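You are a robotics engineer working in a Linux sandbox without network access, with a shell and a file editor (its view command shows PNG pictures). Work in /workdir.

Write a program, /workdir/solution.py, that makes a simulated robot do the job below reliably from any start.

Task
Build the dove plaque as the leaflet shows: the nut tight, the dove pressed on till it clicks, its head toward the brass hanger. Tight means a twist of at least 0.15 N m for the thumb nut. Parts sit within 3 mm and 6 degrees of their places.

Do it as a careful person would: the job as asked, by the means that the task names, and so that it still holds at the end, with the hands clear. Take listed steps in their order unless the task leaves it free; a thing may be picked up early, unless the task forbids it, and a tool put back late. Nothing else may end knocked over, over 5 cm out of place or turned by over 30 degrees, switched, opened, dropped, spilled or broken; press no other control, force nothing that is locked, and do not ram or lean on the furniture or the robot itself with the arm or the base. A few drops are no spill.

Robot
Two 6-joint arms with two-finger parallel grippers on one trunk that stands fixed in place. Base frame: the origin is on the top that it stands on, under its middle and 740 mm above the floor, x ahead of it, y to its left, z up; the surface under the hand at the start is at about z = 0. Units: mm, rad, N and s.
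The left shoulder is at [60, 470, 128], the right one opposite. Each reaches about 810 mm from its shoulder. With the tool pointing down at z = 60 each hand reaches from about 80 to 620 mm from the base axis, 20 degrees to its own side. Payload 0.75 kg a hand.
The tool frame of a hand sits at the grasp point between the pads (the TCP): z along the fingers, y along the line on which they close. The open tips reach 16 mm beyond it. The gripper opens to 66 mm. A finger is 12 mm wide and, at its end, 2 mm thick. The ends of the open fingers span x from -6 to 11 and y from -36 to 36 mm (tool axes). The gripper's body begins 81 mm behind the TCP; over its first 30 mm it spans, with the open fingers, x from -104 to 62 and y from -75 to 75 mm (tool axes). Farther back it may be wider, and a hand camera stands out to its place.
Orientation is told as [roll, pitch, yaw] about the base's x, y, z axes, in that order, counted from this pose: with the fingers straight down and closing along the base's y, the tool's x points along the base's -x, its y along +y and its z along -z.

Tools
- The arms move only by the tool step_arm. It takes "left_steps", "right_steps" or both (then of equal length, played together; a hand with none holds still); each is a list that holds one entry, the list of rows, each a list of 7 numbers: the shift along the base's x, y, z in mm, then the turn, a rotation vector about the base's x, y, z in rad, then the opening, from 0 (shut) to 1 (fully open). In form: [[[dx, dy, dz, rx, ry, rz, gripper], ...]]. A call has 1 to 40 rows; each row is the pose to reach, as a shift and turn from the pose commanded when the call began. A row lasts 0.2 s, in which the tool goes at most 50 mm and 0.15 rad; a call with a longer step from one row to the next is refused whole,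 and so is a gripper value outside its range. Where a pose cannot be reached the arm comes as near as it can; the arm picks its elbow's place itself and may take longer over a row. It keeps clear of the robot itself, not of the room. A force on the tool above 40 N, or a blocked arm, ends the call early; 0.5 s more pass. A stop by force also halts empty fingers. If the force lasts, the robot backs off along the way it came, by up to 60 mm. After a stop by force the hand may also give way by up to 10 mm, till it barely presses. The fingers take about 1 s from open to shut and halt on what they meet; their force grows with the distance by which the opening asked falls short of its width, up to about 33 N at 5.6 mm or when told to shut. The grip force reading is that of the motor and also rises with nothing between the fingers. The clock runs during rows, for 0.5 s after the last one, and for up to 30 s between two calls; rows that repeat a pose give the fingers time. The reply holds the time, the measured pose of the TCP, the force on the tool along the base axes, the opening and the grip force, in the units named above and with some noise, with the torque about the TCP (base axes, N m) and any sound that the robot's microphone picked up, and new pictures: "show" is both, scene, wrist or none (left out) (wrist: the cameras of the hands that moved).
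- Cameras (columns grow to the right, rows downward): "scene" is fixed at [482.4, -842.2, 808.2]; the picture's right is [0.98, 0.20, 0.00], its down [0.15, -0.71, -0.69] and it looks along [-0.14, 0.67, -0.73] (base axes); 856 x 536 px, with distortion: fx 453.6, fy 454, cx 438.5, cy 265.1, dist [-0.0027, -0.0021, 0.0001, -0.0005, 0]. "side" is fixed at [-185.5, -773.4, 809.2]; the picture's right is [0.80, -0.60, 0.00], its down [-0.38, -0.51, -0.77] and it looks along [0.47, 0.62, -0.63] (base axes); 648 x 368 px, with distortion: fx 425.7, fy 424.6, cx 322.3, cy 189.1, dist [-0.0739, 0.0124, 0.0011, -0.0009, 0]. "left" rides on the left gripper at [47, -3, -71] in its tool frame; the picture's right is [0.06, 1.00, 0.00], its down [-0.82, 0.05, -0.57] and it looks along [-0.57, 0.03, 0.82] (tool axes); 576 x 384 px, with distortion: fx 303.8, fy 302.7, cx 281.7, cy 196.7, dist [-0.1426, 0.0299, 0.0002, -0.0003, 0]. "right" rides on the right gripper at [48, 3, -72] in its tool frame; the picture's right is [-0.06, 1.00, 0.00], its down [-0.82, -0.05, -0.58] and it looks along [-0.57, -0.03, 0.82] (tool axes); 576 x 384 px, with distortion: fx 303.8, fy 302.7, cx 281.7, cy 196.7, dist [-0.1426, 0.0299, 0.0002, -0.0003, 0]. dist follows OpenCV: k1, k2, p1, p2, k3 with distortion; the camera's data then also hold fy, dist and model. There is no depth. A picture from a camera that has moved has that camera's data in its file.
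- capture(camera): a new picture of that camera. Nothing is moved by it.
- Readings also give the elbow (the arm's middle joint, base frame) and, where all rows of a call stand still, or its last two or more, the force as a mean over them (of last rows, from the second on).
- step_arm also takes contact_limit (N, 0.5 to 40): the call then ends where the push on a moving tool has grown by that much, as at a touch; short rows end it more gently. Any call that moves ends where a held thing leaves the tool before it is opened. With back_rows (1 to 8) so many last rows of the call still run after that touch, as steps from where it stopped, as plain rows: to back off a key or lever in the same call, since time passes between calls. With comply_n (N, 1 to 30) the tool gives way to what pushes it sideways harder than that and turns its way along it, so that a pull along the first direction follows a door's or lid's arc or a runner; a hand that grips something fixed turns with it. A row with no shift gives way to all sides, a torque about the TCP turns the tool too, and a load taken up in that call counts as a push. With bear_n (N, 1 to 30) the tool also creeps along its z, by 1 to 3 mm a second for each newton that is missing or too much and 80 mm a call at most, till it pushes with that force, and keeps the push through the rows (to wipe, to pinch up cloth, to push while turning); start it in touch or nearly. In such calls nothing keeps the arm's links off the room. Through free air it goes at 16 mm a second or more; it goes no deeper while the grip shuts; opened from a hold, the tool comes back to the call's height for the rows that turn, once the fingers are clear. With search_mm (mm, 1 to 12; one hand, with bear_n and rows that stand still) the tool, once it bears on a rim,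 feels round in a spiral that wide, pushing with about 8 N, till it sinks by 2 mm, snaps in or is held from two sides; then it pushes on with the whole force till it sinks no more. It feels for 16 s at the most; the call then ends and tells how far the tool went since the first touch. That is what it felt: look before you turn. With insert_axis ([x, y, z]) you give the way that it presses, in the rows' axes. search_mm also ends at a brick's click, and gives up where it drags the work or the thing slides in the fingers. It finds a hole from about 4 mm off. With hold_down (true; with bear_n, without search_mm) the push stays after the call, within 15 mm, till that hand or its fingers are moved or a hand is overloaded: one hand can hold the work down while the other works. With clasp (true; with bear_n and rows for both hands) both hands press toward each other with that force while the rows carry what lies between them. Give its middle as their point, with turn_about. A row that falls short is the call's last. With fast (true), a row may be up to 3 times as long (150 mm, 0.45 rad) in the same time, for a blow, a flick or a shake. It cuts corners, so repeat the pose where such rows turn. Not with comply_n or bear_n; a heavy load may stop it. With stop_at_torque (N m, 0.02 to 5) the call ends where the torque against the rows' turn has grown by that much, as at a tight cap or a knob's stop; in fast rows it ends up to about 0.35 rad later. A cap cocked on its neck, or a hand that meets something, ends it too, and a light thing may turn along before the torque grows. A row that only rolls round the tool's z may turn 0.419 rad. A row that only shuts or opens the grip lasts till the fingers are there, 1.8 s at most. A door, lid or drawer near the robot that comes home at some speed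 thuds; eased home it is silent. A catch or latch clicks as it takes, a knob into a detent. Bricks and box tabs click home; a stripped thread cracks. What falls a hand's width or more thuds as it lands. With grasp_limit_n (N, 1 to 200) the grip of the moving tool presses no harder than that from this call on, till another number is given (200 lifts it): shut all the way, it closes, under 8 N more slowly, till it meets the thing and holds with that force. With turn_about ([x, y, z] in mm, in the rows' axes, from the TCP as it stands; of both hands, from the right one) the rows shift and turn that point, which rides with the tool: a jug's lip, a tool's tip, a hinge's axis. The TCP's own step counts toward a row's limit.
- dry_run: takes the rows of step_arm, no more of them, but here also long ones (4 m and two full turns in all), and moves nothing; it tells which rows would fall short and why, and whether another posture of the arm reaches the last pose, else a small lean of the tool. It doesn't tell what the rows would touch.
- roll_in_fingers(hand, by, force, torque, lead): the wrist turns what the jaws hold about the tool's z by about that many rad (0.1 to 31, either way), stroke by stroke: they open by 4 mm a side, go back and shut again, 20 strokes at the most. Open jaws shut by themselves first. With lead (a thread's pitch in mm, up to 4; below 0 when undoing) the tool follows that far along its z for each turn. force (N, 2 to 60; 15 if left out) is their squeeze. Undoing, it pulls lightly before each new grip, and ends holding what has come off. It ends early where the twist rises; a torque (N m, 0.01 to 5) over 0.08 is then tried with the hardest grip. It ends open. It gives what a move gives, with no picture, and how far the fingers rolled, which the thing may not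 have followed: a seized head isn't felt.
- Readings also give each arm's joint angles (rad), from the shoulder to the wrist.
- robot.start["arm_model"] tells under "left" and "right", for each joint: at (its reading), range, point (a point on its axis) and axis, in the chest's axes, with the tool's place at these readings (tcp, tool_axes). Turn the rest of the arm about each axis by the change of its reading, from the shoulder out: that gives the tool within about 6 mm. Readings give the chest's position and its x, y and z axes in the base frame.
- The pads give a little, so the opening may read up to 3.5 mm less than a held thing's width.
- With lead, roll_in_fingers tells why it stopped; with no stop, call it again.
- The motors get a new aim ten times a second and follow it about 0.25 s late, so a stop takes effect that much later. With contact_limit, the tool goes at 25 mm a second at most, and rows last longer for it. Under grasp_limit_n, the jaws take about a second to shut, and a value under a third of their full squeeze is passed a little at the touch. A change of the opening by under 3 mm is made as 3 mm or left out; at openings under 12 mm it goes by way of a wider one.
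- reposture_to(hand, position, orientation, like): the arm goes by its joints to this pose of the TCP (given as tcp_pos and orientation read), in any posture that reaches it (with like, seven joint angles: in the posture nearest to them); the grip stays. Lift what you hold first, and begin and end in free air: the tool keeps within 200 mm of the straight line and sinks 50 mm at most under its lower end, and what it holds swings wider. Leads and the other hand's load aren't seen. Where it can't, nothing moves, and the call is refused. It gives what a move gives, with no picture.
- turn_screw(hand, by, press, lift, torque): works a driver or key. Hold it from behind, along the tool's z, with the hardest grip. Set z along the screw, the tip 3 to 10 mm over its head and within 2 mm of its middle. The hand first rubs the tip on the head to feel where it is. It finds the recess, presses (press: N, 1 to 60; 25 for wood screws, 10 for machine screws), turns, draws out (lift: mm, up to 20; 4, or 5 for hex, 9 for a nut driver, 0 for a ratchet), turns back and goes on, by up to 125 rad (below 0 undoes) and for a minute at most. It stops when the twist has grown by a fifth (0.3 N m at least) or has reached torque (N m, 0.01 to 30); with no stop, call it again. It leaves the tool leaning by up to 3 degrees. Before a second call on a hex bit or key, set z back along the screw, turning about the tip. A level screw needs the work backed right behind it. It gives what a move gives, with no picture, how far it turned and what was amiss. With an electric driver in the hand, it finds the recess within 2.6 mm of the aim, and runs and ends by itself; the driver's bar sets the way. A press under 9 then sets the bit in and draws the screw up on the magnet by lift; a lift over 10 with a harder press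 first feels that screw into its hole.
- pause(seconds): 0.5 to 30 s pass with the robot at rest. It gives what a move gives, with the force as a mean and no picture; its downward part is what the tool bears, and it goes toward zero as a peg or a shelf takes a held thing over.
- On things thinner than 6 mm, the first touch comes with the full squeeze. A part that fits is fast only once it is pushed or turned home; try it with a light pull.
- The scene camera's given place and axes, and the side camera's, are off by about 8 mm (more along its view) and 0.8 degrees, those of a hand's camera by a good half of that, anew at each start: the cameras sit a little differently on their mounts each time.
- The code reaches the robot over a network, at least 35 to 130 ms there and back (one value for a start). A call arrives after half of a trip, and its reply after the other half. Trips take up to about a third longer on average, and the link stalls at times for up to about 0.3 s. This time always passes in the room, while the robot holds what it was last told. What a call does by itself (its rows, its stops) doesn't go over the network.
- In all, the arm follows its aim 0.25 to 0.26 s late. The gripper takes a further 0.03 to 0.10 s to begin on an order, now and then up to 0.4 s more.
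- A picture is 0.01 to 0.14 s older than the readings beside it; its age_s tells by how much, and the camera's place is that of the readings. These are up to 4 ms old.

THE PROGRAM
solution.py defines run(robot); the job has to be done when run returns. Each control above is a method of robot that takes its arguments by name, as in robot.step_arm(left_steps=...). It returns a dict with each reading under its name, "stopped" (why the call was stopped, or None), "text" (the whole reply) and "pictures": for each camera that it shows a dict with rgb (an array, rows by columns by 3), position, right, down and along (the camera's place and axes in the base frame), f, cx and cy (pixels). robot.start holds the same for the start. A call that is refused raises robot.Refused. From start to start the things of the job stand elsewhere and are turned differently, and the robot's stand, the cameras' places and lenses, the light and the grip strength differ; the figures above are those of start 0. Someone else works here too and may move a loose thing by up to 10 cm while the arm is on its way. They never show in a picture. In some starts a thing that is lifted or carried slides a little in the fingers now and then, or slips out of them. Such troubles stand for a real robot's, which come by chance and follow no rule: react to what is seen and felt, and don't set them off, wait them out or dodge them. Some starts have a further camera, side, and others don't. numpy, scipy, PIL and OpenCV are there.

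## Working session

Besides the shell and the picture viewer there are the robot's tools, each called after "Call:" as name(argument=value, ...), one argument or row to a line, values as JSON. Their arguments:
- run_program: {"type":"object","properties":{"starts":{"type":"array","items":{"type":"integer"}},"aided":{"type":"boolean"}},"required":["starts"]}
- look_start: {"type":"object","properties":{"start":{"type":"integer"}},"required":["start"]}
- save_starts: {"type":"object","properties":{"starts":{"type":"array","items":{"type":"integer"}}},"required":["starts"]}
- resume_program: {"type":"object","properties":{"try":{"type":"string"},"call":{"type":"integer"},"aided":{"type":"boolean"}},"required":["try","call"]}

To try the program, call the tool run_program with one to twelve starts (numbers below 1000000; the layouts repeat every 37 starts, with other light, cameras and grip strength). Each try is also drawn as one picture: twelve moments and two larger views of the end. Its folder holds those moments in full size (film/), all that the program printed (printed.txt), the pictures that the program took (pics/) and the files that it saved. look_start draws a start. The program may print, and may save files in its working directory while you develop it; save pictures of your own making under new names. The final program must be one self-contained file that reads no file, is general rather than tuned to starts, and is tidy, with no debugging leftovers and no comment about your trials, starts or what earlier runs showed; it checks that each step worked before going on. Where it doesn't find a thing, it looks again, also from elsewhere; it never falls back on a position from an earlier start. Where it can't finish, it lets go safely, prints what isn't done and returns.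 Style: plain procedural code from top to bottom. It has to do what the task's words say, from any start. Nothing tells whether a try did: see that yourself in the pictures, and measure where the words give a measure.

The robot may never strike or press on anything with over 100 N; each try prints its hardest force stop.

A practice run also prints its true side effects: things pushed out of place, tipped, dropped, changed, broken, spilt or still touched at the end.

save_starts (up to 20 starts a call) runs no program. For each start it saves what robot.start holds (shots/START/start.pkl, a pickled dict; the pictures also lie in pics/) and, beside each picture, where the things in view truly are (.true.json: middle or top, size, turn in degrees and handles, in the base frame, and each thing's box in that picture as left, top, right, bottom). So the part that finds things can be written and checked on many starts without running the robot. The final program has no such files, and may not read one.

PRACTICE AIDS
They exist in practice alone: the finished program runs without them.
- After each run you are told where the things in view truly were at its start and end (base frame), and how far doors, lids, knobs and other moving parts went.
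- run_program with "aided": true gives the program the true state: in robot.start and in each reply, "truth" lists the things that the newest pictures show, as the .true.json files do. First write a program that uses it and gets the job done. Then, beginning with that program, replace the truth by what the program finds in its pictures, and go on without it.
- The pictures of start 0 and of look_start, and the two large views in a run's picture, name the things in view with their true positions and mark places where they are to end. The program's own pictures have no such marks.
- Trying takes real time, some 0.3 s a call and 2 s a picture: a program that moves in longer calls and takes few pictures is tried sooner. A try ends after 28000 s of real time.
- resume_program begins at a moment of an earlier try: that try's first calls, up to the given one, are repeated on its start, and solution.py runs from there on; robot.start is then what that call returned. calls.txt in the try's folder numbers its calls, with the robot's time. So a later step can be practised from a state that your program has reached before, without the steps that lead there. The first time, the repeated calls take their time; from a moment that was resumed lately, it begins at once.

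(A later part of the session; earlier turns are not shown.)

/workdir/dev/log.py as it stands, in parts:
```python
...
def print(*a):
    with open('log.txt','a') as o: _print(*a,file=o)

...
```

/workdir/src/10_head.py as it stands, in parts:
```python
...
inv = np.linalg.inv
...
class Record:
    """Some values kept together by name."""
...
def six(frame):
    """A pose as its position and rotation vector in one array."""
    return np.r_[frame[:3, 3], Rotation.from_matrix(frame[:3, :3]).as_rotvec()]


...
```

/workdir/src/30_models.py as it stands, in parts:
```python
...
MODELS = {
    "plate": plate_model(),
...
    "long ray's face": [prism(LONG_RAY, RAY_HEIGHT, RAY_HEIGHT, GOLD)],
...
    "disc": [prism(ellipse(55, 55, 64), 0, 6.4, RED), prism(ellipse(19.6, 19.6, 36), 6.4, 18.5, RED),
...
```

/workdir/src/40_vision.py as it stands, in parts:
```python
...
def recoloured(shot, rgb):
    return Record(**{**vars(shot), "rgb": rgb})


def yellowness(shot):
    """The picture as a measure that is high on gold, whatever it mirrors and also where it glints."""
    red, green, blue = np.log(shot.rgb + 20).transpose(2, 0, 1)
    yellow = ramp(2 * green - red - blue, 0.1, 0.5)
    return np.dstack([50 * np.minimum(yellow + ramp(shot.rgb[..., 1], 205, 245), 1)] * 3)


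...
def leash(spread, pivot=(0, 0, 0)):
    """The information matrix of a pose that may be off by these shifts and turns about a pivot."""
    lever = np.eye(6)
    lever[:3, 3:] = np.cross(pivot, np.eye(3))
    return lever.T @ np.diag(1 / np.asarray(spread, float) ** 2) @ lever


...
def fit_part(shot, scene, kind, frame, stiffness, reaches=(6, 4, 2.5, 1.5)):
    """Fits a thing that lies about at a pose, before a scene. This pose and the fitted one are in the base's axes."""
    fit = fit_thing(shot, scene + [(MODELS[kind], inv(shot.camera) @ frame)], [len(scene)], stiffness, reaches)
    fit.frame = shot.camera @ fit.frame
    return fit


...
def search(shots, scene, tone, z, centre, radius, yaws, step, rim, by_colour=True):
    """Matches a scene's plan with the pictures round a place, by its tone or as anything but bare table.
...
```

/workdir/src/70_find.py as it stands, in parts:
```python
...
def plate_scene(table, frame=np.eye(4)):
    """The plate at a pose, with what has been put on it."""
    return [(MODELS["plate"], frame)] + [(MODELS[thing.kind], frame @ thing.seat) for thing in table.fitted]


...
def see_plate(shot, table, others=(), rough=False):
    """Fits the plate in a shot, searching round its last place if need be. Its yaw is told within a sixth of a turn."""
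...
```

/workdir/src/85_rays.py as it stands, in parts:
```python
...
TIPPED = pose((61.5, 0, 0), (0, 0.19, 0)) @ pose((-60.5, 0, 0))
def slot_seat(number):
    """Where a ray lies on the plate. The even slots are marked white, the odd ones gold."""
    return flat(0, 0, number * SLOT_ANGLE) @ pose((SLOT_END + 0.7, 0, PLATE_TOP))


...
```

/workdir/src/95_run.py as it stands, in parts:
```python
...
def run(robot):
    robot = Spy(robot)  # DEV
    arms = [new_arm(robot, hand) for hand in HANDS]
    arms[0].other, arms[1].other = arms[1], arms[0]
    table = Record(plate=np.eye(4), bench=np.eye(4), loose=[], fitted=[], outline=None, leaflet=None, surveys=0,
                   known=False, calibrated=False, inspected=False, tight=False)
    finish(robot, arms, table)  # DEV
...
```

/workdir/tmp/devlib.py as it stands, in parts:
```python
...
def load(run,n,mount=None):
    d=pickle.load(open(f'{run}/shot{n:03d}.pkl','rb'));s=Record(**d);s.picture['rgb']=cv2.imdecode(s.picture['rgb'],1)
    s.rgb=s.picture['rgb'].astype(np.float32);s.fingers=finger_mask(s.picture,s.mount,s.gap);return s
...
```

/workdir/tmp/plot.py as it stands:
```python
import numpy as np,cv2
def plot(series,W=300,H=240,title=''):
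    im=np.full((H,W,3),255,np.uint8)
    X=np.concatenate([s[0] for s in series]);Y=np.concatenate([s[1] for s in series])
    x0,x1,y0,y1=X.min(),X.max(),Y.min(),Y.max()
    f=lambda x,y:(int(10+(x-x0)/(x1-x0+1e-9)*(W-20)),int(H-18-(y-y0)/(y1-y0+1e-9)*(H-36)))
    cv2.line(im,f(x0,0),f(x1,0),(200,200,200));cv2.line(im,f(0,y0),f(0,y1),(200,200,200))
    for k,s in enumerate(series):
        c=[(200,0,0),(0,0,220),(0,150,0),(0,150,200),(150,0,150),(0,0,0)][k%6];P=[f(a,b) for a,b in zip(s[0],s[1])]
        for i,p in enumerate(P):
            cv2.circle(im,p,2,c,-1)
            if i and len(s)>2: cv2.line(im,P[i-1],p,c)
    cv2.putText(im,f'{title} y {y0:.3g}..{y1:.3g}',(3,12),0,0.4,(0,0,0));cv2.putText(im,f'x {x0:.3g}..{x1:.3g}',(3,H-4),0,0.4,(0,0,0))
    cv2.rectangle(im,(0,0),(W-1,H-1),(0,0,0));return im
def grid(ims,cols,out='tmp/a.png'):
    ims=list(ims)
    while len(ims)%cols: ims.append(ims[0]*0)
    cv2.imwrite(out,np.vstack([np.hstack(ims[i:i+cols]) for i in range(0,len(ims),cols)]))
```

```bash
cd /workdir && cat > tmp/k3.py <<'E'
exec(open('/workdir/tmp/devlib.py').read())
import re
from multiprocessing import Pool
cv2.setNumThreads(1)
def one(run):
    t=open(run+'/log.txt').read();o=[]
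    for b in t.split('\ntake ')[1:]:
        ck=re.search(r'CHECK (\d+) .*tilt (\d+)',b)
        if not ck or b[0]!='l': continue
        k=int(re.search(r'slot (\d+)',b).group(1));s=load(run,int(ck.group(1)));seat=slot_seat(k)
        table=Record(plate=s.plate,fitted=[Record(kind=k_,seat=t_) for k_,t_ in s.fitted])
        f=see_plate(s,table,[(MODELS['long ray'],inv(s.camera)@s.plate@seat)]);plate=s.camera@f.frame;row=[int(ck.group(2))]
        for sh,sc,kind in((s,plate_scene(table,f.frame),'long ray'),(recoloured(s,yellowness(s)),[],"long ray's face")):
            fits=[fit_part(sh,sc,kind,plate@seat@tip,leash([.7,.7,.1,.003,.1,.04],(60.5,0,0))) for tip in (np.eye(4),TIPPED)]
            g=max(fits,key=lambda f:f.share*f.count);v=six(inv(plate@seat)@g.frame);row+=[g.share,np.degrees(v[4]),v[0]]
        o.append((run[5:]+':'+ck.group(1),row))
    return o
R=sum(Pool(2).map(one,sorted(glob.glob('runs/02[56]_*'))),[]);A=np.array([r for _,r in R])
for j in (1,4):
    e=A[:,j+1]-A[:,0];print(len(A),'share',np.percentile(A[:,j],[2,10,50]),'err',np.percentile(e,[0,2,10,50,90,98,100]))
for n,r in R:
    if abs(r[5]-r[0])>1.5 or r[4]<.65: print(n,np.array(r))
E
python3 tmp/k3.py
```

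```text
139 share [0.66 0.88 0.94] err [-12.11  -8.38  -1.22   2.66   6.7    7.9    8.29]
139 share [0.59 0.73 0.86] err [-3.03 -1.69 -1.17  1.09  7.22 10.08 11.52]
025_start1:42 [ 0.    0.89  1.02 -0.16  0.69 -1.63 -0.41]
025_start1:47 [0.   0.94 5.78 1.59 0.85 6.45 1.52]
025_start1:60 [0.   0.95 6.31 1.3  0.89 6.8  1.44]
025_start10:38 [ 3.    0.93  4.98  0.    0.89  4.65 -0.4 ]
025_start2:45 [ 0.    0.89  5.08  0.35  0.59 11.52  2.95]
025_start3:92 [ 0.    0.9   3.03 -0.3   0.9   5.99  1.19]
025_start3:108 [0.   0.85 5.94 0.91 0.93 5.26 1.03]
025_start4:75 [0.   0.95 6.83 1.23 0.9  5.86 1.31]
025_start4:85 [ 7.    0.94 14.4   2.06  0.78 15.79  3.06]
025_start4:97 [11.    0.31 10.59  1.86  0.51 17.05  3.3 ]
025_start5:56 [11.    0.92 15.5   3.87  0.84 13.29  2.67]
025_start5:69 [ 0.    0.94  4.58 -0.21  0.91  3.92 -0.86]
025_start5:83 [ 0.    0.89  4.62 -0.1   0.84  6.58  0.26]
025_start5:93 [ 0.    0.85  6.6   1.11  0.9   2.3  -0.46]
026_start12:48 [0.   0.94 5.29 0.37 0.81 6.98 0.77]
026_start12:58 [ 1.    0.93  3.35 -0.19  0.8   2.52 -0.91]
026_start12:70 [ 0.    0.92  0.74 -0.82  0.63 -1.02 -0.84]
026_start17:41 [ 0.    0.98  4.64  0.36  0.84  2.08 -0.29]
026_start17:46 [0.   0.94 2.73 0.02 0.89 4.98 1.13]
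026_start17:68 [10.    0.9  17.7   2.58  0.88 13.62 -0.32]
026_start17:74 [2.   0.96 9.32 1.72 0.84 8.23 1.27]
026_start17:80 [ 9.    0.97 15.56  2.52  0.79 15.59  2.58]
026_start17:86 [10.    0.92 17.98  2.55  0.85 13.82 -0.36]
026_start17:108 [ 1.    0.92  5.41 -0.    0.93  6.8   0.52]
026_start17:114 [2.   0.94 9.88 1.85 0.92 7.11 0.36]
026_start17:121 [ 2.    0.95  4.66 -0.39  0.87  7.67  1.04]
026_start17:127 [ 3.    0.98 10.33  1.89  0.88  8.95  1.23]
026_start17:136 [ 0.    0.94  4.15 -0.06  0.89  4.62  0.15]
026_start17:144 [ 0.    0.89  4.14 -0.2   0.91  3.86 -0.21]
026_start2:39 [11.    0.52  7.    1.43  0.54 21.75  3.69]
026_start2:45 [11.    0.71 -1.11  0.21  0.66 21.16  4.32]
026_start2:70 [ 0.    0.92  2.25 -0.4   0.85  7.3   1.52]
026_start21:41 [ 0.    0.88  2.51 -0.18  0.58  1.18 -0.75]
026_start21:51 [0.   0.91 6.67 0.93 0.91 5.41 0.21]
026_start3:39 [ 5.    0.97  4.25 -0.45  0.82  6.61  0.43]
026_start3:63 [10.    0.8   0.89 -0.55  0.74 18.64  2.37]
026_start3:69 [0.   0.93 4.61 0.01 0.92 7.25 1.23]
026_start3:75 [ 1.    0.98  3.92 -0.21  0.95  4.21  0.18]
026_start3:84 [ 0.    0.93  1.57 -0.61  0.87  3.83  0.03]
026_start4:47 [0.   0.97 8.29 1.54 0.9  7.84 1.71]
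026_start4:53 [ 1.    0.94  4.94 -0.23  0.88  4.92  0.3 ]
026_start4:59 [0.   0.94 7.23 1.49 0.93 4.97 0.8 ]
026_start4:65 [0.   0.93 6.25 1.19 0.91 4.23 0.74]
026_start4:70 [11.    0.92 17.36  3.44  0.6  13.31  0.39]
026_start4:76 [10.    0.91 17.82  2.5   0.73 20.05  4.11]
026_start4:82 [5.   0.96 8.77 0.01 0.92 8.98 0.31]
026_start4:88 [1.   0.94 8.96 1.78 0.89 6.66 0.62]
026_start4:94 [10.    0.94 17.61  2.33  0.75 17.63  2.65]
026_start4:100 [10.    0.74  1.86 -0.11  0.75 19.27  3.41]
026_start4:122 [0.   0.91 3.96 0.16 0.82 7.21 1.77]
026_start4:128 [1.   0.9  4.57 0.15 0.62 5.17 0.39]
026_start4:134 [2.   0.89 5.5  0.14 0.8  9.21 2.24]
026_start4:140 [ 5.    0.96 11.1   2.2   0.81 11.7   2.59]
026_start4:146 [1.   0.91 5.01 0.23 0.74 8.79 2.08]
026_start4:152 [1.   0.9  4.31 0.16 0.83 8.06 1.97]
026_start4:158 [10.    0.93 17.89  2.5   0.92 13.75 -0.23]
026_start5:50 [ 0.    0.94  4.78 -0.07  0.82  8.79  1.33]
026_start5:56 [11.    0.9  16.5   3.32  0.77 13.92  1.7 ]
026_start5:68 [1.   0.96 4.7  0.43 0.91 7.08 1.26]
026_start5:76 [1.   0.94 4.94 0.32 0.89 7.7  1.16]
026_start5:82 [0.   0.93 4.03 0.23 0.8  7.73 1.56]
026_start5:87 [ 0.    0.98 -1.83 -0.4   0.71 -1.52 -0.11]
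026_start6:44 [0.   0.94 4.61 0.63 0.85 6.96 1.53]
026_start6:56 [ 3.    0.97  9.41  2.17  0.94  4.89 -0.39]
026_start6:62 [ 0.    0.95  7.44  1.85  0.85  2.15 -0.51]
026_start6:68 [0.   0.99 3.37 0.46 0.88 3.13 0.09]
026_start6:79 [ 0.    0.92  0.61  0.15  0.82 -3.03 -0.32]
026_start6:84 [ 1.    0.93  0.15  0.28  0.86 -1.37 -0.02]
026_start6:95 [ 1.    0.97  0.6  -0.28  0.87 -0.87 -0.69]
```

```bash
cd /workdir && ls && wc -l src/* && cat mk.sh rs.sh && cat src/10_head.py src/20_kin.py src/30_models.py
```

```text
__pycache__
dev
mk.sh
old
pics
rs.sh
runs
shots
solution.py
src
start0
tmp
   93 src/10_head.py
   51 src/20_kin.py
   98 src/30_models.py
  317 src/40_vision.py
  161 src/50_arms.py
  138 src/60_room.py
  230 src/70_find.py
  204 src/80_hands.py
  243 src/85_rays.py
  220 src/90_centre.py
   92 src/95_run.py
 1847 total
#!/bin/bash
# usage: mk.sh [tail files]  -> solution.py = src/* + tails ; without tails, lines ending in '# DEV' are dropped
cd /workdir
if [ $# = 0 ]; then cat src/*.py | grep -v '# DEV$' > solution.py; else cat src/*.py "$@" > solution.py; fi
python3 -m py_compile solution.py && wc -l solution.py
#!/bin/bash
# rs.sh RUNDIR CALL [tails] : build solution.py for resume_program
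cd /workdir; python3 -c "print('RESUME=',($2,open('runs/$1/ck%04d.pkl'%$2,'rb').read()))" > dev/resume.py; shift; shift; ./mk.sh dev/log.py dev/resume.py "$@"
"""Builds the dove plaque: long rays, short rays, clamp disc, thumb nut, dove.

The arms' readings are some millimetres and degrees off, while the dovetails have half a
millimetre of play. So every part is measured with the hand cameras, by fitting a model of
its edges, and each move is reckoned from what the camera of the moving hand sees.
Units are mm, rad and N. A pose is a 4 x 4 matrix.
"""
import cv2
import numpy as np
from scipy.ndimage import gaussian_filter1d
from scipy.optimize import least_squares
from scipy.spatial.transform import Rotation

HANDS = ("left", "right")
inv = np.linalg.inv
norm = np.linalg.norm


class Record:
    """Some values kept together by name."""

    def __init__(self, **values):
        self.__dict__.update(values)


class Mishap(Exception):
    """A step has not worked and is to be tried again."""


class Lost(Mishap):
    """A thing has to be looked for before the step is tried again."""


class Unfinished(Exception):
    """The job cannot be taken any further."""


# ---------------------------------------------------------------- poses

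def pose(position=(0, 0, 0), turn=(0, 0, 0)):
    """The pose with this position and this rotation vector."""
    result = np.eye(4)
    result[:3, :3] = cv2.Rodrigues(np.array(turn, float))[0]
    result[:3, 3] = position
    return result


def flat(x, y, yaw, z=0.0):
    return pose((x, y, z), (0, 0, yaw))


def six(frame):
    """A pose as its position and rotation vector in one array."""
    return np.r_[frame[:3, 3], Rotation.from_matrix(frame[:3, :3]).as_rotvec()]


def from_six(values):
    return pose(values[:3], values[3:6])


def carry(frame, points):
    return np.asarray(points, float) @ frame[:3, :3].T + frame[:3, 3]


def yaw_of(frame):
    return np.arctan2(frame[1, 0], frame[0, 0])


def tilt_of(frame):
    return np.arccos(np.clip(abs(frame[2, 2]), 0, 1))


def levelled(frame, z=0.0):
    return flat(frame[0, 3], frame[1, 3], yaw_of(frame), z)


def shifted(frame, shift):
    return pose(shift) @ frame


def raised(frame, height):
    return shifted(frame, (0, 0, height))


def wrap(angle):
    return (angle + np.pi) % (2 * np.pi) - np.pi


def apart(first, second):
    """The level distance between two poses."""
    return norm(first[:2, 3] - second[:2, 3])


# ---------------------------------------------------------------- the arms' geometry

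SHOULDER = {"left": np.array([60.0, 470.0, 128.0]), "right": np.array([60.0, -470.0, 128.0])}
UPPER_ARM = np.array([59.55, 0.0, 300.0])
FOREARM = 300.0
HAND_LENGTH = 199.75
DOWN = np.diag([-1.0, 1.0, -1.0, 1.0])
FLANGE = np.array([[0.0, 0.0, 1.0], [0.0, 1.0, 0.0], [-1.0, 0.0, 0.0]])
JOINT_LOW = np.array([-3.0, -1.75, 0.45, -1.5, 0.15, -3.02])
JOINT_HIGH = np.array([3.0, 1.17, 3.05, 1.5, 2.16, 3.02])


def about(axis, angle):
    result = np.eye(3)
    first, second = (axis + 1) % 3, (axis + 2) % 3
    result[first, first] = result[second, second] = np.cos(angle)
    result[second, first] = np.sin(angle)
    result[first, second] = -result[second, first]
    return result


def tool_pose(hand, joints):
    upper = about(2, joints[0]) @ about(1, joints[1])
    fore = upper @ about(1, joints[2] - np.pi / 2)
    result = np.eye(4)
    result[:3, :3] = fore @ about(0, joints[3]) @ about(1, joints[4]) @ about(0, joints[5]) @ FLANGE
    result[:3, 3] = SHOULDER[hand] + upper @ UPPER_ARM + fore[:, 0] * FOREARM + result[:3, 2] * HAND_LENGTH
    return result


def joint_angles(hand, tool):
    """The elbow-up joint angles for a tool pose; beyond reach, those of the stretched arm."""
    wrist = tool[:3, 3] - tool[:3, 2] * HAND_LENGTH - SHOULDER[hand]
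    upper, crank = norm(UPPER_ARM), np.arctan2(UPPER_ARM[0], UPPER_ARM[2])
    bend = np.arccos(np.clip((wrist @ wrist - upper ** 2 - FOREARM ** 2) / (2 * upper * FOREARM), -1, 1))
    waist = np.arctan2(wrist[1], wrist[0])
    lean = np.arctan2(np.hypot(wrist[0], wrist[1]), wrist[2])
    lean -= np.arctan2(FOREARM * np.sin(bend), upper + FOREARM * np.cos(bend))
    rest = (about(2, waist) @ about(1, lean + bend - np.pi / 2)).T @ tool[:3, :3] @ FLANGE.T
    return np.array([waist, lean - crank, bend + crank, np.arctan2(rest[1, 0], -rest[2, 0]),
                     np.arccos(np.clip(rest[0, 0], -1, 1)), np.arctan2(rest[0, 1], rest[0, 2])])


def read_joints(reply, hand):
    """The joint angles of a reply, taken from its tool pose, which is told more finely."""
    tool = np.eye(4)
    tool[:3, :3] = Rotation.from_euler("xyz", reply[hand + "_orientation"]).as_matrix() @ DOWN[:3, :3]
    tool[:3, 3] = reply[hand + "_tcp_pos"]
    return joint_angles(hand, tool)


# ---------------------------------------------------------------- the parts' shapes
# A model is a list of prisms. Its origin lies on its underside: on the axis of the plate, the
# disc and the nut, under the dove's socket, and at the dovetail's end of a ray. Its x points to
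# the plate's hanger, to the dove's head and to a ray's round end.

TABLE, BLUE, WOOD, WHITE, GOLD, RED, STEEL, FINGER, NOT_TABLE = range(9)
TOP_COLOUR = np.array([(130, 95, 75), (80, 140, 200), (220, 170, 110), (235, 230, 220),
                       (200, 140, 30), (205, 60, 60), (150, 150, 150), (30, 28, 26)], float)
WALL_COLOUR = TOP_COLOUR * np.array([1, 0.6, 0.45, 0.7, 0.7, 0.6, 1, 1])[:, None]

PLATE_RADIUS, PLATE_TOP, TEETH_TOP, BOLT_TOP = 94.2, 9.0, 16.5, 61.0
SLOT_END, SLOT_MOUTH = 33.8, 53.75
RAY_HEIGHT, DISC_HEIGHT, NUT_HEIGHT = 12.0, 18.0, 11.0
SLOT_ANGLE = np.pi / 6


def prism(outline, bottom, top, tone, sharp=True):
    """An upright prism over an anticlockwise outline, with points sampled along that outline.

    Only the edges of a sharp prism are fitted; the others merely hide what lies behind them.
    """
    outline = np.asarray(outline, float)
    corners, points, ways = [], [], []
    for start, end in zip(outline, np.roll(outline, -1, axis=0)):
        length = norm(end - start)
        pieces, samples = int(length / 12) + 1, int(length / 1.8) + 1
        corners += [start + (end - start) * i / pieces for i in range(pieces)]
        points += [start + (end - start) * (i + 0.7) / (samples + 0.4) for i in range(samples)]
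        ways += [(end - start) / length] * samples
    return Record(corners=np.array(corners), points=np.array(points), ways=np.array(ways),
                  bottom=bottom, top=top, tone=tone, sharp=sharp)


def ellipse(length, width, sides=48, x=0.0, first=0.0):
    angles = first + np.arange(sides) * 2 * np.pi / sides
    return np.c_[x + length * np.cos(angles), width * np.sin(angles)]


def mirrored(half):
    """The whole outline of a shape whose left half is given from its front to its back."""
    return list(half) + [(x, -y) for x, y in reversed(half) if y > 0]


def turned(outline, angle):
    return np.asarray(outline, float) @ about(2, angle)[:2, :2].T


def ray_outline(length, widest, dovetail):
    tip = [(widest[0] + (length - widest[0]) * np.cos(a), widest[1] * np.sin(a)) for a in np.radians([0, 30, 60, 90])]
    return mirrored(tip + dovetail)


def plate_model():
    slot = [(SLOT_MOUTH, -5.0), (SLOT_END, -6.95), (SLOT_END, 6.95), (SLOT_MOUTH, 5.0)]
    stripe = [(59.0, -4.1), (90.4, -4.1), (90.4, 4.1), (59.0, 4.1)]
    model = [prism(ellipse(PLATE_RADIUS, PLATE_RADIUS, 72), 0, PLATE_TOP - 0.3, BLUE)]
    model += [prism(turned(stripe, k * SLOT_ANGLE), PLATE_TOP, PLATE_TOP, GOLD if k % 2 else WHITE)
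              for k in range(12)]
    model.append(prism(np.vstack([turned(slot, k * SLOT_ANGLE) for k in range(12)]), PLATE_TOP, TEETH_TOP, WOOD))
    model.append(prism(ellipse(2.8, 2.8, 12), TEETH_TOP, BOLT_TOP, STEEL, sharp=False))
    return model


LONG_RAY = ray_outline(106.8, (91.4, 13.2), [(25.8, 7.15), (19.9, 4.2), (0, 6.4)])
SHORT_RAY = ray_outline(75.2, (64.0, 10.4), [(25.9, 6.9), (19.9, 4.35), (0, 6.35)])
DOVE_FEATHERS = [(9.6, 0), (9.5, 11.3), (19.3, 19.5), (29.3, 31.6), (35.6, 41.7), (38.4, 48.6), (38.0, 52.0),
                 (34.4, 51.7), (25.1, 44.4), (26.1, 54.3), (24.6, 57.3), (21.3, 56.0), (14.2, 46.1),
                 (12.7, 52.2), (10.6, 54.5), (7.6, 52.6), (4.0, 43.2), (0.5, 46.3), (-2.5, 44.2), (-3.7, 35.8),
                 (-6.5, 35.7), (-8.2, 32.3), (-6.6, 24.1), (-3.6, 18.0), (1.3, 12.1), (0.3, 5.0), (-21.4, 5.8),
                 (-27.0, 10.0), (-34.1, 13.2), (-40.4, 14.7), (-45.6, 14.5), (-47.5, 11.5), (-45.6, 8.4),
                 (-51.0, 7.0), (-52.8, 3.8), (-48.4, 0)]

MODELS = {
    "plate": plate_model(),
    "long ray": [prism(LONG_RAY, 0, RAY_HEIGHT, GOLD)],
    "long ray's face": [prism(LONG_RAY, RAY_HEIGHT, RAY_HEIGHT, GOLD)],
    "short ray": [prism(SHORT_RAY, 0, RAY_HEIGHT, WHITE)],
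    "disc": [prism(ellipse(55, 55, 64), 0, 6.4, RED), prism(ellipse(19.6, 19.6, 36), 6.4, 18.5, RED),
             prism(ellipse(3.5, 3.5, 16), 20, 20, FINGER)],
    "hanger": [prism(ellipse(15.3, 15.3, 24, x=123.4), 0, 3, GOLD), prism(ellipse(7, 7, 16, x=123.4), 3.1, 3.1, TABLE)],
    "nut": [prism(ellipse(13.8, 13.8, 24), 0, NUT_HEIGHT, GOLD)],
    "dove": [prism(mirrored(DOVE_FEATHERS), 0, 5.6, WHITE),
             prism(ellipse(8.5, 8.5, 16, x=31), 6, 14, WHITE, sharp=False),
             prism(ellipse(27, 11.3, 24), 0, 17, WHITE, sharp=False)],
}

# The room that a thing takes on the table: circles along its x, each as (x, radius).
FOOTPRINTS = {
    "plate": [(0, 95)],
    "plaque": [(0, 143)],
    "long ray": [(6, 7), (20, 7), (34, 8), (49, 10), (64, 11), (79, 13), (93, 14)],
    "short ray": [(6, 7), (20, 7), (34, 8), (49, 9), (64, 11)],
    "disc": [(0, 55)],
    "nut": [(0, 14)],
    "dove": [(2, 61)],
}
```

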